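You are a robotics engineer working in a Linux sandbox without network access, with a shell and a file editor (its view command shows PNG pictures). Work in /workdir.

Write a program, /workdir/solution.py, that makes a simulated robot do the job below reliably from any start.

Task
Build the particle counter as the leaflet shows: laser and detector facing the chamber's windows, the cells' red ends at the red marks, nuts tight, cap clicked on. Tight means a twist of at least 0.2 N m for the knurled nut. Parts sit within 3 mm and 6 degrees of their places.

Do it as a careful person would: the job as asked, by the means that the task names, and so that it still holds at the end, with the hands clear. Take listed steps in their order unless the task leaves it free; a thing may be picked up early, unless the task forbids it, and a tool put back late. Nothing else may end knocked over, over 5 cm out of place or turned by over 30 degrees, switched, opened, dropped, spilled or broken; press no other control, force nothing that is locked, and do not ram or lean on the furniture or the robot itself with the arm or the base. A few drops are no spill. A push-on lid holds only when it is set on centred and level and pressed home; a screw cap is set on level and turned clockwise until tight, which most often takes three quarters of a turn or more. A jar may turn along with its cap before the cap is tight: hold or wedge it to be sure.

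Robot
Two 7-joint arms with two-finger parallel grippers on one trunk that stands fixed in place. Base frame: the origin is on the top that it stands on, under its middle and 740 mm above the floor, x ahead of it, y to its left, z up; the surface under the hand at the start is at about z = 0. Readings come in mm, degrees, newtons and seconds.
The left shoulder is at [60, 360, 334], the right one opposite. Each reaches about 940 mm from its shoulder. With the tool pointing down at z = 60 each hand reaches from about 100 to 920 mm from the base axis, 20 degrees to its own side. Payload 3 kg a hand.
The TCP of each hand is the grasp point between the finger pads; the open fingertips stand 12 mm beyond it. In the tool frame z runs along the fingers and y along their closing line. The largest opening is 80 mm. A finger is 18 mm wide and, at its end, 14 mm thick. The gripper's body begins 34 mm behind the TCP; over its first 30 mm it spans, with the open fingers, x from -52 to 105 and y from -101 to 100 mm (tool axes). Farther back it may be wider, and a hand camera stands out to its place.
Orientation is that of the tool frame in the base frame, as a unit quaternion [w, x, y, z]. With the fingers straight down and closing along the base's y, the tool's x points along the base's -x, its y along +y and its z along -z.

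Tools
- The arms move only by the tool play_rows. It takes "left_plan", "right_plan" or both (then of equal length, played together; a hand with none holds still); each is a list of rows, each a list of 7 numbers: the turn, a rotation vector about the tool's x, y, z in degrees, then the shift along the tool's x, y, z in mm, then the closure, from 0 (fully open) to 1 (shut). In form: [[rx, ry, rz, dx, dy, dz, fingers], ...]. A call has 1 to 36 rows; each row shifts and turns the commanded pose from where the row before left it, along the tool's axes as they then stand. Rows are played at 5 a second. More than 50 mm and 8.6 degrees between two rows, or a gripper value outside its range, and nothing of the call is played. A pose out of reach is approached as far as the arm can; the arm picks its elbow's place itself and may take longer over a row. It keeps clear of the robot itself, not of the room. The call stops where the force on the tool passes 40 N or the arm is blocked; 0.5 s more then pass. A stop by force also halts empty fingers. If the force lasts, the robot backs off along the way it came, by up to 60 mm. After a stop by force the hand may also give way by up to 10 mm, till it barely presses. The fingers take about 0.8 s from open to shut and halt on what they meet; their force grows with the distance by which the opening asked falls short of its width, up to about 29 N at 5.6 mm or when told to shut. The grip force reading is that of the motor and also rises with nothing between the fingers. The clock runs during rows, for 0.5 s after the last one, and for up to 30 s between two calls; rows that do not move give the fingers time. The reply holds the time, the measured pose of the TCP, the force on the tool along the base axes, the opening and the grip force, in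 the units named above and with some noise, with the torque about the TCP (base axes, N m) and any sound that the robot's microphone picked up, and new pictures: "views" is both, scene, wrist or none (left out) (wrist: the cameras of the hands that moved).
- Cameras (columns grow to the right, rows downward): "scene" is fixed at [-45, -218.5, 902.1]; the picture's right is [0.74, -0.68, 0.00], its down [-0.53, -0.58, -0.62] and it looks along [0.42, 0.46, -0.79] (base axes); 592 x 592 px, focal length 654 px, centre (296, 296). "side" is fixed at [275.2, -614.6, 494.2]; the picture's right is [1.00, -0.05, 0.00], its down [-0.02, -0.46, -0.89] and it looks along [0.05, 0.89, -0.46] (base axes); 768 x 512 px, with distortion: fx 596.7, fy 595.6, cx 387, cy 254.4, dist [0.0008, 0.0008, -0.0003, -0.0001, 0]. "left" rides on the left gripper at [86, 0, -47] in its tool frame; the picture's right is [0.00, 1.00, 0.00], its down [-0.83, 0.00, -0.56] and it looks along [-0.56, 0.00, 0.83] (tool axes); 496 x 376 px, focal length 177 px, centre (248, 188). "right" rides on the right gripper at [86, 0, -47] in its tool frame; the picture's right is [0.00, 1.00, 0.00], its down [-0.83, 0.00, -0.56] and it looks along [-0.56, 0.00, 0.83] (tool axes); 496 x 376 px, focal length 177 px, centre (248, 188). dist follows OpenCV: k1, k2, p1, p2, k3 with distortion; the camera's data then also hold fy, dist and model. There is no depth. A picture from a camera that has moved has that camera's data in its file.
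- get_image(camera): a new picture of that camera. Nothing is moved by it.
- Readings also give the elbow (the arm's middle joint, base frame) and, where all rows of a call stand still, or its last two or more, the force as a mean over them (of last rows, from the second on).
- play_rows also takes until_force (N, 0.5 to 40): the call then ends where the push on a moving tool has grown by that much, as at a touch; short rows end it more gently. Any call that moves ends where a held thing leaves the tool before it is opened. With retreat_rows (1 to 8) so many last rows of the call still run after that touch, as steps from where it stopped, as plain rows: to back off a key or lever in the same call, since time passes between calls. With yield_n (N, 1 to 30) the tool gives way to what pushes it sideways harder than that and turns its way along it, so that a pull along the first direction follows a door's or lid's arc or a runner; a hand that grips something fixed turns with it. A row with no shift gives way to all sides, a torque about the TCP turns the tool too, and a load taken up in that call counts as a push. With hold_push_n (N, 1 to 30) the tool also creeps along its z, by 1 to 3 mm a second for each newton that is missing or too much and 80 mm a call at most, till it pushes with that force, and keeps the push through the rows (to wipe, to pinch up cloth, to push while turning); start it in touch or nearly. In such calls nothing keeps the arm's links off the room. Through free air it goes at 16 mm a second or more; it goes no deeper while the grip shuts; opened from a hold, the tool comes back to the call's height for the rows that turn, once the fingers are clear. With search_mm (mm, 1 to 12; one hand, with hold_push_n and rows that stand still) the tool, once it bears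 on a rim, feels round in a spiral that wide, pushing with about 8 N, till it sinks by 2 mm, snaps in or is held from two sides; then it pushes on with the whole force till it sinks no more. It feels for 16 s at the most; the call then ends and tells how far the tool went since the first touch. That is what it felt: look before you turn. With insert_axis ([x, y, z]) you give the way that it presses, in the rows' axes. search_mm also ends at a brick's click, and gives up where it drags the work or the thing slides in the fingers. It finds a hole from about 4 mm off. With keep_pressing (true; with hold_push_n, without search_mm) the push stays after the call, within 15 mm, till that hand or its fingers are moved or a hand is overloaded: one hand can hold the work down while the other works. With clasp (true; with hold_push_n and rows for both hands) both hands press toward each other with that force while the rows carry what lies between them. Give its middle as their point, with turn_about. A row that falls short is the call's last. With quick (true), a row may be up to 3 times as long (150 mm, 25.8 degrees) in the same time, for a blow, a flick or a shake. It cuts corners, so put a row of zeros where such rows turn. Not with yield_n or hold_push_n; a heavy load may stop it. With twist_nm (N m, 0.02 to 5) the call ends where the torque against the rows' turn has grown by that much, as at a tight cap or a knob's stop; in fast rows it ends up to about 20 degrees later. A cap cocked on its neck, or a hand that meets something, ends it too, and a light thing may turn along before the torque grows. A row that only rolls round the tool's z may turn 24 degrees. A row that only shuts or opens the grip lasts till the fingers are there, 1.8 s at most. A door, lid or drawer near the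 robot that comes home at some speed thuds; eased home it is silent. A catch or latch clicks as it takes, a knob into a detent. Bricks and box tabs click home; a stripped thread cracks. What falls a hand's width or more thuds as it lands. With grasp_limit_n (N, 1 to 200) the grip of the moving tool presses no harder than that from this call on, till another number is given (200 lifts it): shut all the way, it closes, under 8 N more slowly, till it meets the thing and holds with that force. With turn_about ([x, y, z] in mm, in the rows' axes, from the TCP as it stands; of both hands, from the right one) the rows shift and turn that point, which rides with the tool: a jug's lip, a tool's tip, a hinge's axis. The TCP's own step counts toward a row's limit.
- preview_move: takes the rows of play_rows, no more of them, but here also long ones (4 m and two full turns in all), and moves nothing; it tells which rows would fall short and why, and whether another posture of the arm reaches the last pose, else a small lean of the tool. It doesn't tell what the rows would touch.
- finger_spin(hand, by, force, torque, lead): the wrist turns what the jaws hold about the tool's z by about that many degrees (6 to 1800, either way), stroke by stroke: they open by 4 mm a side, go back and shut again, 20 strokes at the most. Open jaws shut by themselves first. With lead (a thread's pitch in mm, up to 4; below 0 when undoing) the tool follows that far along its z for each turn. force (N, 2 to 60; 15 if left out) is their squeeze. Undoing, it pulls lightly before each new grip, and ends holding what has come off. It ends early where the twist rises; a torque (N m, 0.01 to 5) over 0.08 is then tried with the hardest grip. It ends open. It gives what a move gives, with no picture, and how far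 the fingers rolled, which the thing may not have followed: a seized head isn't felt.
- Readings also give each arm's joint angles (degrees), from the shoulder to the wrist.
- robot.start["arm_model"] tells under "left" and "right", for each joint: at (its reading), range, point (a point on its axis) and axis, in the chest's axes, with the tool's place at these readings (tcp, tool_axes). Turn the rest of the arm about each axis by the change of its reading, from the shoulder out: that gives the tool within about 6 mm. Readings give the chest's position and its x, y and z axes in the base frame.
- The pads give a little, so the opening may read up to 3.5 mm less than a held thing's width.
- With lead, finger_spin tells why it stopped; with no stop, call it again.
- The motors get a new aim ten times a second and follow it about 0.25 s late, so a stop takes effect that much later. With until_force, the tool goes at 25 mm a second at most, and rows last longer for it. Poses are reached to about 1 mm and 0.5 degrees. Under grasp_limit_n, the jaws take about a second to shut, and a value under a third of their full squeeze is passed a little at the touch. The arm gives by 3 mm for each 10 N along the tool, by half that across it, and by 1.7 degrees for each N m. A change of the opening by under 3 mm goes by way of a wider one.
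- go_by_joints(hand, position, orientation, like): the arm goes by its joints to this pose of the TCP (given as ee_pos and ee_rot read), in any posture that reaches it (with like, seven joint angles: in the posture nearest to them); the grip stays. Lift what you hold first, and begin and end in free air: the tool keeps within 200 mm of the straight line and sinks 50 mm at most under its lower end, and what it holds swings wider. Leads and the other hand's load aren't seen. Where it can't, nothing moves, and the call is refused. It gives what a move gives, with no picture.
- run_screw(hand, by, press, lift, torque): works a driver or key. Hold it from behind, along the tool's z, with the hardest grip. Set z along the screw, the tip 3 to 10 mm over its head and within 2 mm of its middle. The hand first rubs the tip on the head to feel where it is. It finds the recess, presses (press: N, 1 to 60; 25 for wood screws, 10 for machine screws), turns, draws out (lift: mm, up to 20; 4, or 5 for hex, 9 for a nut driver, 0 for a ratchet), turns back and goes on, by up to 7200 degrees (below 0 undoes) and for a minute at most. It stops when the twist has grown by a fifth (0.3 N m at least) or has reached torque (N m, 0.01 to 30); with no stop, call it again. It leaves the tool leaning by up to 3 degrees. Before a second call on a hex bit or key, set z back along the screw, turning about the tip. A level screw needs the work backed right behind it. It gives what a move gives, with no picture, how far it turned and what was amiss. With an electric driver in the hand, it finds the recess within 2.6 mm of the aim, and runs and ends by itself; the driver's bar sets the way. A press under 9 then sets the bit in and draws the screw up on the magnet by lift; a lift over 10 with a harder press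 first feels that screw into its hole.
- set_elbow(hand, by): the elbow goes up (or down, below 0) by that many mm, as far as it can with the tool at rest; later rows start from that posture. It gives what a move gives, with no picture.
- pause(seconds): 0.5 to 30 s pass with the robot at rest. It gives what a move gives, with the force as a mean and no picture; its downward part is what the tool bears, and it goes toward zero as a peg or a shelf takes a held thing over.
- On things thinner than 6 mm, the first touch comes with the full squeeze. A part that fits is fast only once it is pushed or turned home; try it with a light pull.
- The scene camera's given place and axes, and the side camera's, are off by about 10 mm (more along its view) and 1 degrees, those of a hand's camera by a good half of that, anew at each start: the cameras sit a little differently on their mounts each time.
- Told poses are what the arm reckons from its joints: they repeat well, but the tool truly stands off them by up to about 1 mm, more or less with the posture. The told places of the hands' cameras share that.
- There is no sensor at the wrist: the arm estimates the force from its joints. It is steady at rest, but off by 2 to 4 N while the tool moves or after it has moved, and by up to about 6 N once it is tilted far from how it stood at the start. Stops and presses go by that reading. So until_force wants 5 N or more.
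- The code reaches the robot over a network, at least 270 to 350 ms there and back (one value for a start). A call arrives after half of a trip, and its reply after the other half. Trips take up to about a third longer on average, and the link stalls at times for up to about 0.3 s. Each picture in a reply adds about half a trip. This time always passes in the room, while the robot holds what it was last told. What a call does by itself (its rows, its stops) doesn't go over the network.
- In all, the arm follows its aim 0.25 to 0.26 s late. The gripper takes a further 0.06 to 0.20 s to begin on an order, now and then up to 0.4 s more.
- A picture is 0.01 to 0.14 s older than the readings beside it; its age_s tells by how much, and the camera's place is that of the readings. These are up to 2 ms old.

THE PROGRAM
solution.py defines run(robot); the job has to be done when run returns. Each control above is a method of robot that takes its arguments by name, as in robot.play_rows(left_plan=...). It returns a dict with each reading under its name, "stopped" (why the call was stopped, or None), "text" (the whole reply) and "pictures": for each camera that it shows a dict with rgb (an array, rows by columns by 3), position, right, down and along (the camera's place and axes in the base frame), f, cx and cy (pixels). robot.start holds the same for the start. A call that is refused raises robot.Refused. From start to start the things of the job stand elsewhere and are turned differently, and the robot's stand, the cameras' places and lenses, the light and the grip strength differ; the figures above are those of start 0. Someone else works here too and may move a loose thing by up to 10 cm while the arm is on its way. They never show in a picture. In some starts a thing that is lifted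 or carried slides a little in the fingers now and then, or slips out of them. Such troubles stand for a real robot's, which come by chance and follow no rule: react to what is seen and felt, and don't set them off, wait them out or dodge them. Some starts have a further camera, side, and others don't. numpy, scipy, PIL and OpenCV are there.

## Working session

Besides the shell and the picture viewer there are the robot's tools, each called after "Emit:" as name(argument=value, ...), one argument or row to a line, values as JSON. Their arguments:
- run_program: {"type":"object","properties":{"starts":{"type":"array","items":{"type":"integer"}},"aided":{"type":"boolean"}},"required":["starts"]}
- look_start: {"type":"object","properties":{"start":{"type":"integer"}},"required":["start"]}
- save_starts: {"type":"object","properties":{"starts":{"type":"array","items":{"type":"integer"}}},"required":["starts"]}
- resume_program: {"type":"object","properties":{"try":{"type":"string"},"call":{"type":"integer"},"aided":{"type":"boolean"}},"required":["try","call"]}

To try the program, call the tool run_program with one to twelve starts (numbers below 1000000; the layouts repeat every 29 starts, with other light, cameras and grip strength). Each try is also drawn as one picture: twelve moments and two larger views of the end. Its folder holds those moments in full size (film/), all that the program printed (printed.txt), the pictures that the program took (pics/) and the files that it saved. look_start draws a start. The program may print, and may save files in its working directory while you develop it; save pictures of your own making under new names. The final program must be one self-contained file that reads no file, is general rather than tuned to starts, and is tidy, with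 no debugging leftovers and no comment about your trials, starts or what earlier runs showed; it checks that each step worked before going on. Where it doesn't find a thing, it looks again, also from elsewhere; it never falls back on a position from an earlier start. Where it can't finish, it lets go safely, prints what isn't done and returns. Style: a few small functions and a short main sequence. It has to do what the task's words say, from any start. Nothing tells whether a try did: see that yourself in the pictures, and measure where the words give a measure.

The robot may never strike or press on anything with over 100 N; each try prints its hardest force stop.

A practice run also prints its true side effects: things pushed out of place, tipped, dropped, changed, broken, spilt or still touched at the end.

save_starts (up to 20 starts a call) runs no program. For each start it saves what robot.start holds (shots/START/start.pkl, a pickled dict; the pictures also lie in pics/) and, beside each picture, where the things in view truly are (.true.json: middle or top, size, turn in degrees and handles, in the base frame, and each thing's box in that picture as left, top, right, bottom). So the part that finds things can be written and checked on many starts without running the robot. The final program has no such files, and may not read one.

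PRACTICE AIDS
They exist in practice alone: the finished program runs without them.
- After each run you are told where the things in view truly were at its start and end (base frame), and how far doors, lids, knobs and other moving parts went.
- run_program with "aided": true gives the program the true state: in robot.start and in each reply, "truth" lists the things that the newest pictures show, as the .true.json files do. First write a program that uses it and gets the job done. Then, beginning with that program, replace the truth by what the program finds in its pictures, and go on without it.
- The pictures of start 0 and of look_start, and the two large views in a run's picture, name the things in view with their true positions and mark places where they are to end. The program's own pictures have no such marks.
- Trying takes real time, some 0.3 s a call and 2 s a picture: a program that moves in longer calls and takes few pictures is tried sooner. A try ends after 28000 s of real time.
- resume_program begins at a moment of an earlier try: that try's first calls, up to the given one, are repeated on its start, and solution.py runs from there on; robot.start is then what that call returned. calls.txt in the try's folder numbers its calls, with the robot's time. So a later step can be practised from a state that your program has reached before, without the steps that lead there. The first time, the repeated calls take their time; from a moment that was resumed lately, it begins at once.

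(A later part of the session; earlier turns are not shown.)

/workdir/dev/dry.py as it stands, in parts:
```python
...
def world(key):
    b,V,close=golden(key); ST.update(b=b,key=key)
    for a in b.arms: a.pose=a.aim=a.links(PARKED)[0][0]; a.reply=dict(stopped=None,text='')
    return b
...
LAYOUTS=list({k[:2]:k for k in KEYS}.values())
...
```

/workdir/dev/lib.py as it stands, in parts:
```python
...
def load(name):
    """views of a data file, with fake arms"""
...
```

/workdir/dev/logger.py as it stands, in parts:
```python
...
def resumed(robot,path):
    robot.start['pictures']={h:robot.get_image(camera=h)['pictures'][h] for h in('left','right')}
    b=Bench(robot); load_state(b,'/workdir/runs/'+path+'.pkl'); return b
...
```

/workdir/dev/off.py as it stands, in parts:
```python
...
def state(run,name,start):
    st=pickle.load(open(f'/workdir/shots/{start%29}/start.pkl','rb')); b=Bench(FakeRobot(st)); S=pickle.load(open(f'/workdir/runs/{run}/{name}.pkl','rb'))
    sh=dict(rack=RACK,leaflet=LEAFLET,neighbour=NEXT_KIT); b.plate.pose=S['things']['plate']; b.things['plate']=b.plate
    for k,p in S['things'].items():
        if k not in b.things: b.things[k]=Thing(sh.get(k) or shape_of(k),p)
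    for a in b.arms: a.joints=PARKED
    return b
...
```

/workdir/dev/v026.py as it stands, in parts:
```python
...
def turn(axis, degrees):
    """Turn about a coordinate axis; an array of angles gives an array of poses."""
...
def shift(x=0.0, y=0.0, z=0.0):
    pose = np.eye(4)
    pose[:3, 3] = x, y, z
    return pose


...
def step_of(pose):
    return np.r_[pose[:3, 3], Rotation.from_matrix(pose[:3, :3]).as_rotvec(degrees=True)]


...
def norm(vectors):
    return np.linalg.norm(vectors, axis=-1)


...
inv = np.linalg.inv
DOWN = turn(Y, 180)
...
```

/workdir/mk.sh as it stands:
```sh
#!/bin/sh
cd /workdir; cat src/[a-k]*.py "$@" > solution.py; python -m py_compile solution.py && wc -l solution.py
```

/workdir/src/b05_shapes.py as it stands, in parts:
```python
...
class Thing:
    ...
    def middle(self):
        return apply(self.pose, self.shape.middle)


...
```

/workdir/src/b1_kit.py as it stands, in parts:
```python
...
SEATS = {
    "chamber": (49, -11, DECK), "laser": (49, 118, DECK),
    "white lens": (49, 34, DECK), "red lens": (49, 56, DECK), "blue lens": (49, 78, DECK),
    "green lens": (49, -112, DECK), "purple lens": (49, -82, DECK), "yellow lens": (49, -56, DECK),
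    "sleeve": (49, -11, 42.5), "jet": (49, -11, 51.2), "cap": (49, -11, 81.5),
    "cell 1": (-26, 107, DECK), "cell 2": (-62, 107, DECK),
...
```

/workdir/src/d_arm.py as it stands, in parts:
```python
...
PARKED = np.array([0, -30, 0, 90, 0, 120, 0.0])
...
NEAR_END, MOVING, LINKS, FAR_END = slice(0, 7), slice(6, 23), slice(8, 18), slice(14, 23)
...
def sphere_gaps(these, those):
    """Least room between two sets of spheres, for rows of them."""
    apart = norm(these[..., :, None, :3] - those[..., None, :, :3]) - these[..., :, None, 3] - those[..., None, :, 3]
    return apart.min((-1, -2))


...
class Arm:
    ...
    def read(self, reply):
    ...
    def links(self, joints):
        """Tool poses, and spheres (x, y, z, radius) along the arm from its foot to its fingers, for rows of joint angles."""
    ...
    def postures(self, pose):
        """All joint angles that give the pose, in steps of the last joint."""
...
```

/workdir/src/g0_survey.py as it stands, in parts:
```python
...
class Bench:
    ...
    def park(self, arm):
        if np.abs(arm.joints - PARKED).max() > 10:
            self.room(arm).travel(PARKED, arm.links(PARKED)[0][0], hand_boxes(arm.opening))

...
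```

```bash
cd /workdir; ls runs | tail -8; cat dev/off.py; cat src/b05_shapes.py | sed -n 1,140p
```

```text
028_start49
028_start53
028_start55
028_start59
029_start66
029_start71
029_start76
029_start79
exec(open('/workdir/dev/lib.py').read())
import json
for f in sorted(glob.glob('/workdir/src/[f-k]*.py')): exec(compile(open(f).read(),f,'exec'),globals())
class FakeRobot:
    def __init__(s,start): s.start=start
def offline(n):
    """Bench and views of a recorded survey"""
    F=pickle.load(open(f'/workdir/dev/{n}.pkl','rb')); b=Bench(FakeRobot(F['start'])); A={a.side:a for a in b.arms}; V=[]
    for d in F['D']:
        a=A[d['side']]; a.pose=d['pose']; a.opening=d['opening']; v=View(a,d['pic']); v.name=d['name']; v.raw=d['pic']['rgb']; V.append(v)
    b.plate.pose,_=find_plate(V[:2]); first=True
    for a in b.arms[::-1]:
        W=[v for v in V if v.arm is a and v.name[:3]=='cal']; a.align(W); pose=calibrate(a,W,b.plate.pose)
        if first: b.plate.pose=shift(*pose[:2,3])@turn(Z,step_of(pose)[5]); first=False
        a.shift_frame(b.plate.pose[:3,3]-pose[:3,3]); a.joints=PARKED
    b.things.update(plate=b.plate,neighbour=Thing(NEXT_KIT,b.plate.pose))
    b.things['leaflet']=find_leaflet(V[:2],b.plate,b.others())
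    return b,V,F['start']['truth']
def mosaic(V,y0,z=8,s=1.0):
    x,y=np.meshgrid(np.arange(680,-20,-s),np.arange(y0+600,y0-600,-s),indexing='ij'); P=np.stack([x,y,0*x+z],-1); best=np.full(x.shape,1e9); im=np.zeros(x.shape+(3,),'u1')
    for v in V:
        px=v.pixels(P); c,r=np.moveaxis(np.int32(px.clip(0,v.size-1)+.5),-1,0); d=norm(P-v.pose[:3,3]); q=d*(d/v.pose[2,3])**2
        ok=v.inside(px)&(v.tops[r,c]<900)&(q<best); im[ok]=sample(v.raw,px)[ok]; best[ok]=q[ok]
    return im
def with_things(n):
    b,V,tr=offline(n)
    for k,p in pickle.load(open(f'/workdir/dev/{n}_things.pkl','rb')).items():
        if k not in b.things: b.things[k]=Thing(RACK if k=='rack' else shape_of(k),p)
    return b,V,tr
class LogArm:
    told_offset=np.zeros(3); correction=np.eye(4); pose=None
def logged_old(run):
    o=[]
    for e in pickle.load(open(f'/workdir/runs/{run}/log.pkl','rb')):
        a=LogArm(); a.mount=e['mount']; a.opening=e['opening']; P=e['pose']
        v=View(a,dict(rgb=e['rgb'],f=176.6,cx=248,cy=188,position=P[:3,3],right=P[:3,0],down=P[:3,1],along=P[:3,2])); v.raw=e['rgb']; v.name=' '.join(e['line'].split('[')[0].split())
        sh=dict(rack=RACK,leaflet=LEAFLET,neighbour=NEXT_KIT,plate=PLATE,post=POST,left=ARM_FOOT,right=ARM_FOOT)
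        v.things={k:Thing(sh.get(k) or shape_of(k),p) for k,p in e['things'].items()}; v.part=e['name']
        v.thing=None if e['thing'] is None else Thing(v.things[e['name']].shape,e['thing']); v.others=[t for k,t in v.things.items() if k!=e['name']]; o.append(v)
    return o
FIXED=dict(rack=RACK,leaflet=LEAFLET,neighbour=NEXT_KIT,plate=PLATE,post=POST,left=ARM_FOOT,right=ARM_FOOT)
def all_views(run):
    o=[]
    for e in pickle.load(open(f'/workdir/runs/{run}/views.pkl','rb')):
        a=LogArm(); a.mount=e['mount']; a.opening=e['opening']; P=e['pose']; rgb=cv2.imdecode(e['png'],1)
        v=View(a,dict(rgb=rgb,f=e['f'],cx=248,cy=188,position=P[:3,3],right=P[:3,0],down=P[:3,1],along=P[:3,2])); v.raw=rgb; v.t=e['t']; v.name='%.0f'%v.t; o.append(v)
    return o
def logged(run):
    o=[]; A=all_views(run)
    for e in pickle.load(open(f'/workdir/runs/{run}/log.pkl','rb')):
        v=copy.copy(A[e['view']]); v.name=' '.join(e['line'].split('[')[0].split())
        v.things={k:Thing(FIXED.get(k) or shape_of(k),p) for k,p in e['things'].items()}; v.part=e['name']
        v.thing=None if e['thing'] is None else Thing(v.things[e['name']].shape,e['thing']); v.others=[t for k,t in v.things.items() if k!=e['name']]; o.append(v)
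    return o
def show(V,n=5,size=300,mm=None,gain=1.2): out([over(v,[v.thing],mm or v.thing.shape.radius*2.2+25,size,gain,v.others) for v in V],n)
def state(run,name,start):
    st=pickle.load(open(f'/workdir/shots/{start%29}/start.pkl','rb')); b=Bench(FakeRobot(st)); S=pickle.load(open(f'/workdir/runs/{run}/{name}.pkl','rb'))
    sh=dict(rack=RACK,leaflet=LEAFLET,neighbour=NEXT_KIT); b.plate.pose=S['things']['plate']; b.things['plate']=b.plate
    for k,p in S['things'].items():
        if k not in b.things: b.things[k]=Thing(sh.get(k) or shape_of(k),p)
    for a in b.arms: a.joints=PARKED
    return b
def pic_views(run,start,last):
    """survey views of an old run, from its pics folder"""
    S=pickle.load(open(f'/workdir/runs/{run}/survey.pkl','rb')); o=[]
    for f in sorted(glob.glob(f'/workdir/runs/{run}/pics/*.json')):
        k,side=f.split('/')[-1][:-5].split('_')
        if side not in('left','right') or not 0<int(k)<=last: continue
        d=S['arms'][side=='right']; a=LogArm(); a.told_offset=d['told_offset']; a.correction=d['correction']; a.mount=d['told_mount']@d['correction']; a.opening=80
        p=json.load(open(f)); p['rgb']=cv2.imread(f[:-4]+'png')[...,::-1].copy(); v=View(a,p); v.raw=p['rgb']; v.name=k+side[0]; o.append(v)
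    return o
def truth_of(start):
    tr={}
    for f in glob.glob(f'/workdir/shots/{start%29}/**/*.true.json',recursive=True):
        j=json.load(open(f)); j=j if isinstance(j,list) else j.get('things')
        for t in j: tr[t['name'],tuple(t['centre'])]=t
    return list(tr.values())
def dataset(key):
    D=pickle.load(open(f'/workdir/dev/D/{key}.pkl','rb')); V=[]
    for k,e in enumerate(D['views']):
        a=LogArm(); a.mount=e['mount']; a.opening=e['opening']; P=e['pose']; rgb=cv2.imdecode(e['png'],1)
        v=View(a,dict(rgb=rgb,f=e['f'],cx=248,cy=188,position=P[:3,3],right=P[:3,0],down=P[:3,1],along=P[:3,2])); v.raw=rgb; v.name=f'{key}:{k}'; V.append(v)
    b=Bench(FakeRobot(pickle.load(open(f"/workdir/shots/{D['start']%29}/start.pkl",'rb')))); b.plate.pose=D['plate']
    b.things.update(plate=b.plate,neighbour=Thing(NEXT_KIT,b.plate.pose),leaflet=Thing(LEAFLET,D['leaflet']))
    for a in b.arms: a.joints=PARKED
    return b,V[:D['n']],truth_of(D['start']),{k:[V[i] for i in c] for k,c in D['close'].items()}
KEYS=[f.split('/')[-1][:-4] for f in sorted(glob.glob('/workdir/dev/D/*_*.pkl'))]
def golden(key):
    b,V,tr,close=dataset(key)
    for k,p in pickle.load(open(f'/workdir/dev/G/{key}.pkl','rb')).items():
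        if k not in b.things: b.things[k]=Thing(FIXED.get(k) or shape_of(k),p)
    return b,V,close
# ---------------------------------------------------------------- shapes

FACETS = 24


def block(colour, x, y, z):
    """A box; each extent is a range, or a width about zero."""
    (x0, x1), (y0, y1) = (e if np.ndim(e) else (-e / 2, e / 2) for e in (x, y))
    return np.array([[(x0, y0, h), (x1, y0, h), (x1, y1, h), (x0, y1, h)] for h in z], float), colour


def rod(colour, width, z):
    """A round bar along z; two widths make a cone."""
    angle = np.arange(FACETS) * 2 * np.pi / FACETS
    return np.array([np.c_[np.cos(angle) * w / 2, np.sin(angle) * w / 2, np.full(FACETS, h)]
                     for w, h in zip(np.resize(width, 2), z)]), colour


def placed(pose, *solids):
    return [(apply(pose, rings), colour) for rings, colour in solids]


def wall(colour, length, inner, z, thickness=2.5, bevel=2.2):
    """A wall along x whose inner face, at y = inner, leans back toward the top."""
    rings, _ = block(colour, length, (inner, inner + thickness), z)
    rings[1, :2, Y] += bevel
    return rings, colour


def socket(colour, x, y, z, thickness=2.5, bevel=2.2):
    """Four walls round an opening."""
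    return [solid for k, (a, b) in enumerate([(x, y), (y, x)] * 2)
            for solid in placed(turn(Z, 90 * k), wall(colour, a + 2 * thickness, b / 2, z, thickness, bevel))]


class Shape:
    """Convex solids, with their planes and with points along their edges and on their skin."""

    def __init__(self, solids, spacing=1.5, symmetries=np.eye(4)[None], clues=()):
        self.symmetries = symmetries
        planes, edges, patches = [], [], []
        for number, ((low, high), _) in enumerate(solids):
            low2, high2 = np.roll(low, -1, 0), np.roll(high, -1, 0)
            sides = unit(np.cross(low2 - low, high - low))
            up = np.tile(unit(high.mean(0) - low.mean(0)), (len(low), 1))
            normals, anchors = np.vstack([sides, -up[0], up[0]]), np.vstack([low, low[0], high[0]])
            planes.append(np.resize(np.c_[normals, -(normals * anchors).sum(1)], (FACETS + 2, 4)))
            edges += [np.stack(e, 1) for e in ((low, low2, sides, -up), (high, high2, sides, up),
                                               (low, high, sides, np.roll(sides, 1, 0)))]
            for a, b, c, normal in ((low, low2, high, sides), (high, low2, high2, sides),
                                    (low, low2, 0 * low + low.mean(0), -up), (high, high2, 0 * low + high.mean(0), up)):
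                patches.append(np.c_[a, b, c, normal, np.full(len(low), number)])
        self.planes = np.array(planes)
        self.colours = np.array([COLOUR_NAMES.index(colour) for _, colour in solids])
        self.balls = np.array([[*r.mean((0, 1)), norm(r - r.mean((0, 1))).max()] for r, _ in solids])
        self.corners = np.vstack([rings.reshape(-1, 3) for rings, _ in solids])
        self.starts = np.cumsum([rings.size // 3 for rings, _ in solids])[:-1]
        self.middle = (self.corners.min(0) + self.corners.max(0)) / 2
        self.radius = norm(self.corners - self.middle).max()
        self.sample_edges(np.vstack(edges), spacing)
        self.sample_skin(np.vstack(patches), spacing)
        self.clues = [(COLOUR_NAMES[np.bincount(self.skin_colours).argmax()], self.middle, self.radius), *clues]

    def sample_edges(self, edges, spacing):
        counts = (norm(edges[:, 1] - edges[:, 0]) / spacing).round().astype(int)
        start, end, *faces = np.repeat(edges, counts, 0).transpose(1, 0, 2)
        share = np.concatenate([(np.arange(n) + 0.5) / n for n in counts if n])
        points = start + (end - start) * share[:, None]
        free = self.depth_of(points) < 0.05
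        self.edge_points, self.edge_ways = points[free], unit(end - start)[free]
        self.edge_faces = np.array(faces)[:, free]

    def sample_skin(self, patches, spacing):
        """Spreads points over the skin in random order; rare colours get more than their share of the telling ones."""
        random, (a, b, c, normals) = np.random.default_rng(0), np.split(patches[:, :12], 4, 1)
        area = np.cumsum(norm(np.cross(b - a, c - a)) / 2)
        k = np.searchsorted(area, np.arange(0, area[-1], spacing ** 2 / 2))
        points = (np.stack([a[k], b[k], c[k]], 1) * random.dirichlet((1, 1, 1), len(k))[..., None]).sum(1)
        free = self.depth_of(points + 0.02 * normals[k]) < 0
        points, normals, colours = points[free], normals[k][free], self.colours[patches[k, 12].astype(int)][free]
        order = random.permutation(len(points))[:2000]
        self.skin, self.skin_normals, self.skin_colours = points[order], normals[order], colours[order]
        self.telling = points[np.argsort(random.random(len(points)) * np.sqrt(np.bincount(colours))[colours])[:300]]
        self.points = np.vstack([self.edge_points, points[::8]])

    def nearest(self, pose, like):
        """Of the poses that look like the first, the one that is turned most like the second."""
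        return pose @ self.symmetries[(self.symmetries[:, :3, :3] * (inv(pose) @ like)[:3, :3]).sum((1, 2)).argmax()]

    def angle_between(self, a, b):
        """The least turn that makes one pose look like the other."""
        return gap(self.nearest(a, b), b)[1]

    def resting(self, pose, level):
        """The pose, lowered or raised till the shape touches that level."""
        return shift(z=level - apply(pose, self.corners)[:, Z].min()) @ pose

    def depth_of(self, points):
        """How deep the points lie inside."""
        return np.max([-(points @ p[:, :3].T + p[:, 3]).max(1) for p in self.planes], 0)

    def hits(self, origin, rays):
        """Ray numbers, distances, solids and normals of all meetings with the unit rays."""
        offsets = self.balls[:, :3] - origin
        ray, solid = np.nonzero((offsets ** 2).sum(1) - (rays @ offsets.T) ** 2 < self.balls[:, 3] ** 2)
        slope = np.einsum("npk,nk->np", self.planes[solid, :, :3], rays[ray])
        reach = -(self.planes @ np.r_[origin, 1])[solid] / np.where(slope == 0, 1e-12, slope)
        entries = np.where(slope < 0, reach, -1e9)
        entry = entries.max(1)
        met = (entry > 0) & (entry < np.where(slope >= 0, reach, 1e9).min(1))
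        return ray[met], entry[met], solid[met], self.planes[solid, entries.argmax(1), :3][met]


class Thing:
    """A shape at a pose; its score tells how well the pictures bore that out."""

    def __init__(self, shape, pose):
        self.shape, self.pose, self.score = shape, pose, 1.0

    @property
    def middle(self):
        return apply(self.pose, self.shape.middle)


def cast(things, origin, rays):
    """Distance, owner, colour and normal of what each ray meets first; owner -1 is the table."""
    with np.errstate(divide="ignore"):
        depth = np.where(rays[:, Z] < 0, -origin[Z] / rays[:, Z], 1e5)
    owner, colour, normal = np.full(len(rays), -1), np.full(len(rays), WOOD), np.tile([0, 0, 1.0], (len(rays), 1))
    for number, thing in enumerate(things):
        offset, turned = thing.middle - origin, thing.pose[:3, :3]
        near = np.flatnonzero(offset @ offset - (rays @ offset) ** 2 < thing.shape.radius ** 2)
        if len(near):
            ray, distance, solid, facing = thing.shape.hits((origin - thing.pose[:3, 3]) @ turned, rays[near] @ turned)
            order = np.argsort(-distance)
            order = order[distance[order] < depth[near[ray[order]]]]
            k = near[ray[order]]
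            depth[k], owner[k] = distance[order], number
            colour[k], normal[k] = thing.shape.colours[solid[order]], facing[order] @ turned.T
    return depth, owner, colour, normal
```

```bash
cd /workdir; grep -n "nut 1" runs/029_start79/log.txt | tail -32 | cut -c1-170; tail -42 runs/029_start79/swings.txt | awk '{printf "%s", $1; for(i=2;i<=15;i++) printf " %d", $i; print " " $23, $24}' | cut -c1-150 | uniq | head -50; cat dev/t39.py
```

```text
290:1217 nut 1 no plan
291:1217 nut 1 no plan
292:1217 nut 1 no plan
293:1217 nut 1 TROUBLE Trouble the nut 1 cannot be gripped
294:1283 nut 1 located [61.9 62.7] [133.4 264.8 7.1] [0.0 -0.0 1.0]
295:1283 nut 1 located [61.9 62.7] [133.4 264.8 7.1] [0.0 -0.0 1.0]
296:1283 nut 1 located [61.9 62.7] [133.4 264.8 7.1] [0.0 -0.0 1.0]
297:1283 nut 1 located [61.9 62.7] [133.4 264.8 7.1] [0.0 -0.0 1.0]
298:1283 nut 1 no plan
299:1283 nut 1 no plan
300:1283 nut 1 no plan
301:1283 nut 1 no plan
302:1283 nut 1 no plan
303:1283 nut 1 no plan
304:1283 nut 1 no plan
305:1283 nut 1 TROUBLE Trouble the nut 1 cannot be gripped
306:1349 nut 1 located [64.8 64.6] [133.4 264.6 7.1] [0.0 -0.0 1.0]
307:1349 nut 1 located [64.8 64.6] [133.4 264.6 7.1] [0.0 -0.0 1.0]
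308:1349 nut 1 located [64.8 64.6] [133.4 264.6 7.1] [0.0 -0.0 1.0]
309:1349 nut 1 located [64.8 64.6] [133.4 264.6 7.1] [0.0 -0.0 1.0]
310:1349 nut 1 no plan
311:1349 nut 1 no plan
312:1349 nut 1 no plan
313:1349 nut 1 no plan
314:1349 nut 1 no plan
315:1349 nut 1 no plan
316:1349 nut 1 no plan
317:1349 nut 1 TROUBLE Trouble the nut 1 cannot be gripped
318:1415 nut 1 located [63.7 63.9] [133.5 264.6 7.1] [0.0 -0.0 1.0]
319:1415 nut 1 located [63.7 63.9] [133.5 264.6 7.1] [0.0 -0.0 1.0]
320:1415 nut 1 located [63.7 63.9] [133.5 264.6 7.1] [0.0 -0.0 1.0]
321:1415 nut 1 located [63.7 63.9] [133.5 264.6 7.1] [0.0 -0.0 1.0]
left -49 80 94 161 -65 98 -133 -53 70 110 139 -52 109 -155 ok 
left -53 70 110 139 -52 109 -155 0 -30 0 90 0 120 0 ok 
right 0 -30 0 90 0 119 0 58 17 14 134 -56 10 65 ok 
right 57 17 15 134 -57 10 66 74 19 7 133 -66 11 85 ok 
right 74 19 7 133 -67 11 85 59 16 12 134 -56 9 65 ok 
right 61 16 10 134 -54 9 63 59 20 20 131 -7 19 -15 ok 
right 58 20 21 131 -9 19 -13 45 19 25 126 -6 25 -25 ok 
right 45 19 26 126 -6 26 -24 28 51 55 99 -35 56 -89 ok 
right 29 50 54 99 -34 56 -89 0 -30 0 90 0 120 0 ok 
left 0 -29 0 89 0 120 0 -53 71 110 139 -52 110 -155 ok 
left -53 70 110 139 -52 109 -155 -49 81 94 161 -65 99 -133 ok 
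left -49 79 94 161 -65 98 -133 -53 70 110 139 -52 110 -155 ok 
left -54 70 110 139 -52 109 -155 0 -30 0 90 0 120 0 ok 
right 0 -30 0 90 0 119 0 58 17 14 134 -56 10 65 ok 
right 58 17 14 134 -55 10 64 74 19 7 133 -66 11 85 ok 
right 74 19 8 133 -65 11 84 56 17 16 134 -56 10 65 ok 
right 56 17 16 134 -55 10 64 59 20 20 131 -7 19 -15 ok 
right 58 20 21 131 -8 19 -14 39 11 27 118 1 40 -35 ok 
right 42 11 24 118 2 40 -35 28 51 55 99 -35 56 -89 ok 
right 29 50 54 99 -34 56 -89 0 -30 0 90 0 120 0 ok 
left 0 -30 0 90 0 119 0 -53 71 110 139 -52 110 -155 ok 
left -53 70 110 139 -52 109 -155 -49 81 94 161 -65 99 -133 ok 
left -49 79 94 161 -65 98 -133 -53 70 110 139 -52 109 -155 ok 
left -53 70 110 139 -52 109 -155 0 -30 0 90 0 120 0 ok 
right 0 -29 0 89 0 120 0 58 17 14 134 -56 10 65 ok 
right 60 16 11 134 -55 9 64 74 19 7 133 -66 11 85 ok 
right 73 19 9 133 -67 12 85 53 17 18 134 -58 11 67 ok 
right 54 17 18 134 -58 11 66 59 20 20 131 -7 19 -15 ok 
right 57 20 21 131 -8 19 -14 47 19 24 126 -4 25 -27 ok 
right 47 19 24 126 -3 25 -27 28 51 55 99 -35 56 -89 ok 
right 29 50 54 100 -34 55 -89 0 -30 0 90 0 120 0 ok 
left 0 -29 0 89 0 120 0 -53 71 110 139 -52 110 -155 ok 
left -53 70 110 139 -52 109 -155 -49 81 94 161 -65 99 -133 ok 
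left -49 79 94 161 -65 98 -133 -53 70 110 139 -52 109 -155 ok 
left -53 70 110 139 -52 109 -155 0 -30 0 90 0 120 0 ok 
right 0 -30 0 89 0 120 0 58 17 14 134 -56 10 65 ok 
right 58 16 13 134 -56 9 65 75 19 7 133 -66 11 85 ok 
right 74 19 7 133 -65 11 84 56 17 16 134 -56 10 65 ok 
right 56 16 15 134 -55 10 64 59 20 20 131 -7 19 -15 ok 
right 58 20 21 131 -8 19 -14 39 12 27 118 1 40 -35 ok 
right 42 11 24 118 2 40 -35 28 51 55 100 -35 56 -89 ok 
right 29 50 54 100 -35 55 -89 0 -30 0 90 0 120 0 ok 
__name__='x'; exec(open('/workdir/dev/dry.py').read())
b=world('21_21'); A={a.side:a for a in b.arms}; R=[]
for f in glob.glob('/workdir/runs/02[89]*/swings.txt')+glob.glob('/workdir/runs/0[3-9]*/swings.txt'):
    for l in open(f):
        w=l.split(); a=A[w[0]]; J=np.array(w[1:22],float).reshape(3,7); other=b.arms[a is b.arms[0]].links(PARKED)[1][0]
        line=np.linspace(J[0],J[1],30); T,sp=a.links(line); own=sphere_gaps(sp[:,FAR_END],sp[:,NEAR_END]); oth=sphere_gaps(sp[:,MOVING],other)
        P=T[:,:3,3]; u=unit(P[-1]-P[0]); t=((P-P[0])@u).clip(0,norm(P[-1]-P[0])); d=norm(P-P[0]-t[:,None]*u).max(); sink=min(P[0,2],P[-1,2])-P[:,2].min()
        low=(sp[:,MOVING,2]-sp[:,MOVING,3]).min(1); dev=np.abs(J[2]-J[1]).max()
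        R.append(dict(ok=w[22]!='refused',own=own.min(),ownend=own[-1],own0=own[0],oth=oth.min(),othend=oth[-1],d=d,sink=sink,low=low.min(),J=J,side=w[0],f=f.split('/')[-2],dev=dev,len=np.abs(J[1]-J[0]).max(),tz=T[:,2,2],P=P))
pickle.dump(R,open('/tmp/sw.pkl','wb'))
print(len(R),sum(not r['ok'] for r in R))
for k,edges in dict(own=[-50,0,10,14,18,22,26,30,40],oth=[-50,0,10,14,18,22,26,30,40],d=[0,100,130,150,170,190,210,999],sink=[-1,10,20,30,40,50,60,999]).items():
    S=[r for r in R if (k=='own' or r['own']>30) and (k=='oth' or r['oth']>30) and (k=='d' or r['d']<130) and (k=='sink' or r['sink']<30)]
    print(k,[(e,sum(not r['ok'] for r in S if e<=r[k]<e2),sum(1 for r in S if e<=r[k]<e2)) for e,e2 in zip(edges,edges[1:]+[9999])])
seen=set()
for r in R:
    if not r['ok'] and r['own']>30 and r['oth']>30 and r['d']<130 and r['sink']<30 and (k:=tuple(r['J'][0].round())) not in seen:
        seen.add(k); print(r['side'][0],r['J'][0].round().astype(int),r['J'][1].round().astype(int),'d %.0f sink %.0f low %.0f'%(r['d'],r['sink'],r['low']),r['P'][0].round(),'tz %.1f %.1f'%(r['tz'][0],r['tz'][-1]))
```

```bash
cd /workdir; grep -n "nut 1" runs/029_start79/log.txt | uniq -f1 | head -32 | cut -c1-170; grep -n " > " runs/029_start79/log.txt | tail -8 | cut -c1-300; grep -c refused runs/029_start79/swings.txt; grep refused runs/029_start79/swings.txt | awk '{printf "%s", $1; for(i=2;i<=15;i++) printf " %d", $i; print " " $23, $24}' | head -20; ls runs/029_start79; sed -n 1,3p runs/029_start79/calls.txt | cut -c1-200
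```

```text
6:128 nut 1 surveyed 0.66 [133.6 264.2 7.1] 1.00
224:814 nut 1 plan right 0.25 3.04 0.54
225:821 nut 1 plan right 0.02 3.06 1.07
226:826 nut 1 plan right 0.20 6.42 1.06
227:832 nut 1 plan right 0.30 4.94 3.62
228:843 nut 1 plan right 0.43 5.29 3.82
229:851 nut 1 seen 0.62 [0.4 -0.1 -0.0 0.0 -0.0 0.4]
230:853 nut 1 right down None [21.8 0.1 -22.7 0.0 0.1 0.2] slant -0.71
231:853 nut 1 TROUBLE Lost nut 1
232:896 nut 1 located [63.9 64.2] [133.5 264.7 7.1] [0.0 -0.0 1.0]
236:896 nut 1 plan right 0.43 10.31 3.52
237:906 nut 1 plan left 0.31 11.02 3.73
238:922 nut 1 plan left 2.18 9.13 3.62
239:932 nut 1 plan left 0.17 10.86 5.96
240:940 nut 1 plan left 0.31 13.66 4.34
241:950 nut 1 seen 0.68 [0.5 -0.8 -0.0 0.0 0.0 0.4]
242:952 nut 1 left down None [23.5 0.4 -23.4 0.0 0.0 0.1] slant -0.71
243:952 nut 1 TROUBLE Lost nut 1
244:991 nut 1 located [62.9 63.4] [133.6 264.8 7.1] [0.0 -0.0 1.0]
248:991 nut 1 plan left 0.96 14.56 3.19
249:1011 nut 1 plan left 0.20 14.39 6.17
250:1024 nut 1 no plan
257:1024 nut 1 TROUBLE Trouble the nut 1 cannot be gripped
258:1086 nut 1 located [63.2 63.4] [133.5 264.7 7.1] [0.0 -0.0 1.0]
262:1086 nut 1 no plan
269:1086 nut 1 TROUBLE Trouble the nut 1 cannot be gripped
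270:1151 nut 1 located [62.2 63.2] [133.4 264.8 7.1] [0.0 -0.0 1.0]
274:1151 nut 1 no plan
281:1151 nut 1 TROUBLE Trouble the nut 1 cannot be gripped
282:1217 nut 1 located [62.5 63.5] [133.3 264.9 7.1] [0.0 -0.0 1.0]
286:1217 nut 1 no plan
293:1217 nut 1 TROUBLE Trouble the nut 1 cannot be gripped
147:      > heard: snap
169:      > the left tool went since the first touch: [-0.7, 0.7, 0.0]
170:      > stopped in row 10 (left hand): it sank and bears again, or is held from two sides; the commanded pose is now the measured one
62
left -7 -35 99 161 -124 -25 47 -9 -41 -17 159 2 66 67 refused it_found_no_way_there;_nothing_moved
left -7 -35 99 161 -124 -25 47 -8 -38 40 160 -61 20 57 refused it_found_no_way_there;_nothing_moved
left -72 -73 45 163 43 85 28 19 17 -50 151 -141 -21 -157 refused it_found_no_way_there;_nothing_moved
left -26 -28 -3 157 -49 32 -64 19 17 -50 151 -141 -21 -157 refused it_found_no_way_there;_nothing_moved
left -42 -20 -11 159 -2 56 8 -21 15 -5 148 -145 -27 -149 refused it_found_no_way_there;_nothing_moved
left -31 -2 -8 153 -74 14 -70 -21 15 -5 148 -145 -27 -149 refused it_found_no_way_there;_nothing_moved
left -30 6 -3 151 -109 -6 -110 -21 15 -5 148 -145 -27 -149 refused it_found_no_way_there;_nothing_moved
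left -30 6 -3 151 -109 -6 -110 -21 15 -5 148 -145 -27 -149 refused it_found_no_way_there;_nothing_moved
right 55 41 12 95 -11 44 -17 62 34 18 119 -1 16 -41 refused it_found_no_way_there;_nothing_moved
right 58 38 16 107 -7 30 -27 62 34 18 119 -1 16 -41 refused it_found_no_way_there;_nothing_moved
right 58 38 16 107 -7 30 -27 62 34 18 119 -1 16 -41 refused it_found_no_way_there;_nothing_moved
right 52 33 21 114 0 23 -50 62 34 18 119 -1 16 -41 refused it_found_no_way_there;_nothing_moved
right 52 33 21 114 0 23 -50 60 35 20 124 -2 0 -27 refused it_found_no_way_there;_nothing_moved
right 58 34 19 119 1 12 -40 60 35 20 124 -2 0 -27 refused it_found_no_way_there;_nothing_moved
right 58 34 19 119 1 12 -40 60 35 20 124 -2 0 -27 refused it_found_no_way_there;_nothing_moved
right 58 34 19 119 1 12 -40 56 29 25 126 -3 4 -25 refused it_found_no_way_there;_nothing_moved
right 46 34 27 121 0 7 -38 60 35 20 124 -2 0 -27 refused it_found_no_way_there;_nothing_moved
right 46 34 27 121 0 7 -38 47 39 33 118 4 14 -67 refused it_found_no_way_there;_nothing_moved
right 46 37 30 120 1 11 -51 47 39 33 118 4 14 -67 refused it_found_no_way_there;_nothing_moved
right 46 37 30 120 1 11 -51 47 39 33 118 4 14 -67 refused it_found_no_way_there;_nothing_moved
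bluelens.pkl
board.pkl
calls.txt
cap.pkl
capsule.pkl
cell1.pkl
cell2.pkl
chamber.pkl
film
film.png
found.pkl
greenlens.pkl
jet.pkl
laser.pkl
log.pkl
log.txt
pics
printed.txt
pump.pkl
purplelens.pkl
redlens.pkl
sleeve.pkl
solution.py
spacer1.pkl
spacer2.pkl
survey.pkl
swings.txt
views.pkl
whitelens.pkl
yellowlens.pkl
1 3.2 s go_by_joints
2 5.2 s go_by_joints
3 6.2 s play_rows
```

```bash
cd /workdir; cat > dev/main2.py <<'E'
def run(robot):
    b=resumed(robot,'029_start79/board')
    for a in b.arms: b.park(a)
    R=[]
    for a in b.arms:
        for lean in (0,20,-20,35,-35,50,-50):
            for yaw in range(0,360,20):
                goal=shift(133.5,264.7,12)@turn(Z,yaw)@turn(Y,lean)@DOWN
                rows=[step_of(inv(a.pose)@shift(z=100)@goal),step_of(inv(shift(z=100)@goal)@goal)]
                plan=[[*map(float,s[3:]),*map(float,s[:3]),0.0] for s in rows]
                t0=time.time()
                try: t=robot.preview_move(**{a.side+'_plan':plan})['text']
                except robot.Refused as e: t='REF '+str(e)
                R.append((a.side,lean,yaw,t,time.time()-t0))
    pickle.dump(R,open('prev.pkl','wb'))
E
./mk.sh dev/logger.py dev/main2.py; tail -3 runs/029_start79/calls.txt; grep -n "DONE" runs/029_start79/log.txt | tail -2; grep -n pause runs/029_start79/calls.txt | tail -2
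```

```text
1853 solution.py
528 1413.6 s go_by_joints
529 1414.7 s play_rows
530 1419.2 s go_by_joints
213:775 pump DONE install
223:814 board DONE install
346:346 776.5 s pause
362:362 816.0 s pause
```

Emit:
resume_program(
  try="029_start79",
  call=362,
)

```text
start 79: the program ran to its end; ended at 892 s after 255 calls; force stops 0; side effects: none; picture: runs/030_start79/film.png
truly, at the start (base frame, mm): focusing lens middle [421.0, 668.0, 31.0], turned -86.0 degrees; aperture plate middle [425.0, 614.0, 31.0], turned -86.0 degrees; shaping lens middle [429.0, 561.0, 31.0], turned -86.0 degrees; beam stop middle [419.0, 695.0, 31.0], turned -86.0 degrees; collecting lens middle [427.0, 587.0, 31.0], turned -86.0 degrees; detector plate middle [423.0, 641.0, 31.0], turned -86.0 degrees; laser module middle [574.0, 627.0, 18.0], turned 10.0 degrees; scattering chamber middle [282.0, 728.0, 23.0], turned -126.0 degrees; sheath sleeve middle [137.0, 592.0, 12.0], turned -105.0 degrees; sample jet middle [473.0, 298.0, 20.0], turned 119.0 degrees; exhaust capsule middle [381.0, 263.0, 36.0], turned 41.0 degrees; air pump middle [480.0, 411.0, 22.0], turned 41.0 degrees; battery cell middle [65.0, 148.0, 9.0], turned 7.0 degrees; battery cell middle [332.0, 41.0, 16.0], turned 111.0 degrees; spacer sleeve middle [497.0, 134.0, 7.0], turned 96.0 degrees; spacer sleeve middle [483.0, 192.0, 7.0], turned 176.0 degrees
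truly, at the end (base frame, mm): focusing lens middle [420.0, 428.0, 29.0], turned -90.0 degrees; aperture plate middle [420.0, 406.0, 29.0], turned -90.0 degrees; shaping lens middle [420.0, 384.0, 29.0], turned -90.0 degrees; beam stop middle [420.0, 294.0, 29.0], turned -90.0 degrees; collecting lens middle [420.0, 268.0, 29.0], turned -90.0 degrees; detector plate middle [420.0, 238.0, 29.0], turned -90.0 degrees; laser module middle [420.0, 464.0, 26.0], turned -90.0 degrees; scattering chamber middle [420.0, 339.0, 31.0], turned 90.0 degrees; sheath sleeve middle [420.0, 339.0, 54.0], turned -165.0 degrees; sample jet middle [420.0, 339.0, 71.0], turned 119.0 degrees; exhaust capsule middle [326.0, 348.0, 36.0], turned 26.0 degrees; air pump middle [327.0, 390.0, 30.0], turned -90.0 degrees; battery cell middle [345.0, 456.0, 17.0], turned -90.0 degrees; battery cell middle [309.0, 458.0, 17.0], turned -90.0 degrees; spacer sleeve middle [327.0, 222.0, 15.0], turned 110.0 degrees; spacer sleeve middle [327.0, 298.0, 15.0], turned -169.0 degrees
```

```bash
cd /workdir; python - <<'E'
import pickle,re,collections
R=pickle.load(open('runs/030_start79/prev.pkl','rb'))
c=collections.Counter(re.sub(r'[-\d.]+','#',t)[:420] for *_,t,dt in R)
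for k,v in c.most_common(14): print(v,repr(k))
print(sum(r[-1] for r in R)/len(R))
print(R[3]); print(R[140])
E
```

```text
68 "left hand would fall short: row #, # (row #: the arm would meet the robot's body; short by # mm and # degrees; no clear posture reaches the last pose from here)"
52 'right hand would fall short: row #, # (row #: the arm would meet the other arm; short by # mm and # degrees; no clear posture reaches the last pose from here)'
47 "right hand would fall short: row #, # (row #: the arm would meet the robot's body; short by # mm and # degrees; no clear posture reaches the last pose from here)"
27 'left hand would fall short: row #, # (row #: joint #, # at its end (# is at the shoulder); short by # mm and # degrees; no clear posture reaches the last pose from here)'
18 "right hand would fall short: row #, # (row #: the arm would meet the robot's body; short by # mm and # degrees; no clear posture reaches the last pose from here; it does with the tool turned by [#, #, #] degrees about the base axes)"
15 "left hand would fall short: row #, # (row #: the arm would meet the robot's body; short by # mm and # degrees; no clear posture reaches the last pose from here; it does with the tool turned by [#, #, #] degrees about the base axes)"
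5 'left hand would fall short: row #, # (row #: joint # at its end (# is at the shoulder); short by # mm and # degrees; no clear posture reaches the last pose from here)'
4 'left hand would fall short: row #, # (row #: joint #, # at its end (# is at the shoulder); short by # mm and # degrees; no clear posture reaches the last pose from here; it does with the tool turned by [#, #, #] degrees about the base axes)'
4 "right hand would fall short: row #, # (row #: the arm would meet the robot's body; short by # mm and # degrees; another posture of the arm reaches the last pose)"
3 'right hand would fall short: row #, # (row #: the arm would meet the other arm; short by # mm and # degrees; no clear posture reaches the last pose from here; it does with the tool turned by [#, #, #] degrees about the base axes)'
2 'left hand would fall short: row #, # (row #: joint #, #, # at its end (# is at the shoulder); short by # mm and # degrees; no clear posture reaches the last pose from here; it does with the tool turned by [#, #, #] degrees about the base axes)'
2 'left hand would fall short: row #, # (row #: joint #, # at its end (# is at the shoulder); short by # mm and # degrees; another posture of the arm reaches the last pose)'
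2 "left hand would fall short: row #, # (row #: the arm would meet the robot's body; short by # mm and # degrees; another posture of the arm reaches the last pose)"
1 "left hand would fall short: row # (row #: the arm would meet the robot's body; short by # mm and # degrees; no clear posture reaches the last pose from here; it does with the tool turned by [#, #, #] degrees about the base axes)"
0.6214578719366164
('left', 0, 60, 'left hand would fall short: row 1, 2 (row 1: joint 2, 4 at its end (1 is at the shoulder); short by 217.0 mm and 20.0 degrees; no clear posture reaches the last pose from here)', 0.5553145408630371)
('right', 0, 280, "right hand would fall short: row 1, 2 (row 1: the arm would meet the robot's body; short by 122.0 mm and 11.0 degrees; no clear posture reaches the last pose from here)", 0.7201204299926758)
```

```bash
cd /workdir; cat > dev/t41.py <<'E'
__name__='x'; exec(open('/workdir/dev/dry.py').read())
R=pickle.load(open('/workdir/runs/030_start79/prev.pkl','rb'))
b=state('029_start79','board',79); A={a.side:a for a in b.arms}
for side in A:
    a=A[side]; other=b.arms[a is b.arms[0]].links(PARKED)[1][0]
    print(side, ' '.join('%5d'%y for y in range(0,360,20)))
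    for lean in (0,20,-20,35,-35,50,-50):
        row=[]
        for yaw in range(0,360,20):
            t=[r[3] for r in R if r[:3]==(side,lean,yaw)][0]
            s='O' if 'another' in t or 'short' not in t else '~' if 'it does' in t else '.'
            goal=shift(133.5,264.7,12)@turn(Z,yaw)@turn(Y,lean)@DOWN
            J=a.postures(goal)
            if len(J):
                sp=a.links(J)[1]; g=np.minimum(sphere_gaps(sp[:,FAR_END],sp[:,NEAR_END]),sphere_gaps(sp[:,MOVING],other)); row.append('%s%4d'%(s,g.max()))
            else: row.append(s+'   -')
        print('%4d'%lean,' '.join(row))
E
python dev/t41.py
```

```text
left     0    20    40    60    80   100   120   140   160   180   200   220   240   260   280   300   320   340
   0 . -46 . -65 . -73 . -63 . -43 . -20 . -11 . -11 . -24 . -47 . -67 . -74 . -65 . -44 . -34 . -56 . -54 . -30
  20 . -27 . -52 . -71 . -77 .   - .   - .   - .   - .   - .   - . -78 . -71 . -50 . -25 . -28 . -39 . -36 . -22
 -20 .   - . -77 . -69 . -49 . -24 ~   0 ~  11 ~  11 ~  -4 . -28 . -53 . -73 . -78 .   - .   - .   - .   - .   -
  35 . -14 . -41 . -67 . -83 . -78 . -79 .   - .   - . -68 . -81 . -84 . -65 . -39 ~ -12 ~ -10 ~ -14 ~ -13 ~  -7
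 -35 . -80 . -82 . -64 . -38 ~ -11 ~  13 ~  13 ~  13 ~   8 . -16 . -43 . -68 . -85 . -79 . -79 .   - .   - . -68
  50 ~  -3 . -31 . -61 . -85 . -90 . -76 .-112 .-101 . -72 . -91 . -84 . -59 . -29 ~  -1 ~  14 ~  14 ~  14 ~  14
 -50 . -91 . -83 . -57 . -28 ~   0 O  14 O  15 O  15 O  14 ~  -5 . -33 . -62 . -87 . -90 . -76 .-112 .-101 . -72
right     0    20    40    60    80   100   120   140   160   180   200   220   240   260   280   300   320   340
   0 . -47 . -67 . -74 . -65 . -44 . -21 . -11 . -11 . -23 . -46 . -65 . -73 . -63 . -43 . -34 . -56 . -54 . -30
  20 . -28 . -53 . -73 . -78 . -65 . -55 . -66 . -62 . -50 . -66 . -77 . -69 . -49 . -24 . -28 . -39 . -36 . -22
 -20 . -67 . -78 . -71 . -50 . -25 ~  -1 ~  11 ~  11 ~  -2 . -27 . -52 . -71 . -77 . -64 . -55 . -82 . -77 . -50
  35 . -16 . -43 . -68 . -85 . -79 . -79 .-105 . -98 . -68 . -80 . -82 . -64 . -38 ~ -11 ~ -10 ~ -14 ~ -13 ~  -7
 -35 . -81 . -84 . -65 . -39 ~ -12 ~  11 ~  13 ~  13 ~  10 . -14 . -41 . -67 . -83 . -78 . -79 .-105 . -98 . -68
  50 ~  -5 . -33 . -62 .   - .   - .   - .-112 .-101 . -72 . -91 . -83 . -57 . -28 ~   0 ~  14 ~  14 ~  14 ~  14
 -50 . -91 . -84 . -59 . -29 ~  -1 O  14 O  15 O  15 O  14 ~  -3 . -31 . -61 .   - .   - .   - .-112 .-101 . -72
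```

```bash
cd /workdir; python dev/t39.py | head -5 | cut -c1-250; cat > dev/t42.py <<'E'
__name__='x'; exec(open('/workdir/dev/dry.py').read())
R=pickle.load(open('/tmp/sw.pkl','rb')); b=world('21_21'); A={a.side:a for a in b.arms}
for r in R:
    if min(r['ownend'],r['othend'])<30 and r['len']<60:
        a=A[r['side']]; other=b.arms[a is b.arms[0]].links(PARKED)[1][0]; sp=a.links(r['J'][1])[1][0]
        def pair(s,t,i0,j0):
            D=norm(s[:,None,:3]-t[None,:,:3])-s[:,None,3]-t[None,:,3]; i,j=np.unravel_index(D.argmin(),D.shape); return round(D.min()),int(i+i0),int(j+j0)
        r['k']=min(pair(sp[FAR_END],sp[NEAR_END],14,0),pair(sp[MOVING],other,6,100))
D=collections.defaultdict(list)
for r in R:
    if 'k' in r: D[r['k'][1:]].append((r['k'][0],'o' if r['ok'] else 'X'))
for k,v in D.items(): print(k,' '.join('%d%s'%x for x in sorted(set(v))))
for key in LAYOUTS:
    b=world(key); o=[]
    for n,t in b.things.items():
        if n in SEATS:
            d=min(norm(t.middle[:2]-a.shoulder[:2]) for a in b.arms); e=norm(t.middle[:2])
            if d<190 or e<170: o.append('%s (%d %d) %d'%(n,*t.middle[:2],min(d,e)))
    if o: print(key,'; '.join(o))
E
python dev/t42.py
```

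```text
992 119
own [(-50, 0, 0), (0, 4, 7), (10, 9, 10), (14, 8, 9), (18, 4, 24), (22, 2, 10), (26, 0, 8), (30, 0, 16), (40, 37, 675)]
oth [(-50, 0, 0), (0, 4, 4), (10, 13, 18), (14, 7, 9), (18, 5, 11), (22, 5, 29), (26, 0, 14), (30, 0, 45), (40, 37, 646)]
d [(0, 30, 666), (100, 7, 25), (130, 2, 30), (150, 1, 11), (170, 1, 8), (190, 1, 6), (210, 7, 36), (999, 0, 0)]
sink [(-1, 36, 675), (10, 0, 14), (20, 1, 2), (30, 0, 0), (40, 0, 1), (50, 0, 0), (60, 0, 5), (999, 0, 0)]
(17, 104) 13o 21o 23o 27o
(14, 5) 28o
(19, 2) 18o
(14, 4) 19o 20o 21o 23o 25o 26o 30o
(18, 102) 11X 23X
(14, 104) 22o 25o 26o 27o
(22, 100) 9X 14X 16X 19o
(19, 102) 13o 16X 16o 24o 27o
(22, 102) 11X
(16, 104) 21X 22X 24o 25o 26o 27o
(22, 0) 9X 13X 16X 18X 19o
(18, 2) 10X
(15, 4) 22o 27o 28o
(20, 102) 24o 25o
(21, 5) 29o
00_29 spacer 1 (204 248) 182
01_59 cell 2 (113 114) 161; capsule (197 256) 171
02_31 chamber (221 365) 161
03_32 cell 2 (113 18) 114; nut 1 (207 242) 188; capsule (94 545) 188
04_33 nut 2 (212 267) 177; spacer 2 (158 433) 122
05_5 cell 1 (111 -203) 164; cell 2 (228 -299) 178; laser (201 377) 142; spacer 1 (138 -63) 152; spacer 2 (92 139) 167
06_6 cell 2 (187 -268) 157; nut 1 (128 -72) 147; sleeve (185 280) 148
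07_7 pump (135 -69) 151; nut 2 (139 52) 149; capsule (220 436) 177; spacer 1 (171 329) 115; spacer 2 (140 192) 185
08_8 cell 2 (115 -224) 146; pump (64 -60) 88; chamber (196 282) 156; capsule (240 399) 184; spacer 2 (127 232) 144
09_9 cell 1 (146 -242) 145; chamber (226 331) 169; spacer 1 (149 50) 157; spacer 2 (108 55) 122
10_10 cell 2 (101 -201) 164; nut 2 (131 -42) 138; chamber (206 405) 153; sleeve (114 40) 121; capsule (143 215) 167
11_11 cell 1 (120 8) 120; chamber (98 493) 138
12_12 pump (119 -237) 136; nut 1 (80 -68) 105; capsule (158 202) 185
13_13 cell 2 (226 -285) 182; laser (120 -31) 124; sleeve (135 35) 140
14_14 cell 2 (56 -126) 138; nut 2 (187 -221) 188; chamber (54 175) 184; capsule (144 -4) 144; jet (203 311) 151
15_44 nut 1 (94 -56) 109
16_16 nut 1 (139 -59) 151; laser (190 264) 161; sleeve (124 200) 172; spacer 2 (69 57) 90
17_17 board (83 -211) 150; chamber (210 323) 154
18_18 cell 2 (157 -204) 183; nut 1 (145 -81) 166; red lens (244 327) 187; purple lens (232 302) 181; white lens (221 278) 180; chamber (194 473) 175; capsule (147 82) 168
19_48 cell 1 (180 -230) 177
20_49 nut 1 (107 -245) 123; laser (105 96) 142
21_21 cell 1 (65 148) 161; nut 2 (133 264) 120
22_22 cell 1 (167 -229) 169; nut 1 (152 67) 166; chamber (222 305) 171; spacer 1 (176 369) 116
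23_23 cell 1 (105 -119) 159; jet (162 253) 147
24_53 board (119 -120) 169; nut 1 (217 -347) 157
25_25 nut 2 (207 -327) 151; chamber (124 217) 156; spacer 2 (188 -272) 155
26_55 nut 2 (161 -5) 162; chamber (127 208) 165; capsule (159 50) 167
27_27 cell 2 (147 -226) 159; nut 1 (88 30) 93; chamber (197 370) 138; laser (193 287) 151
28_28 laser (107 -51) 118
```

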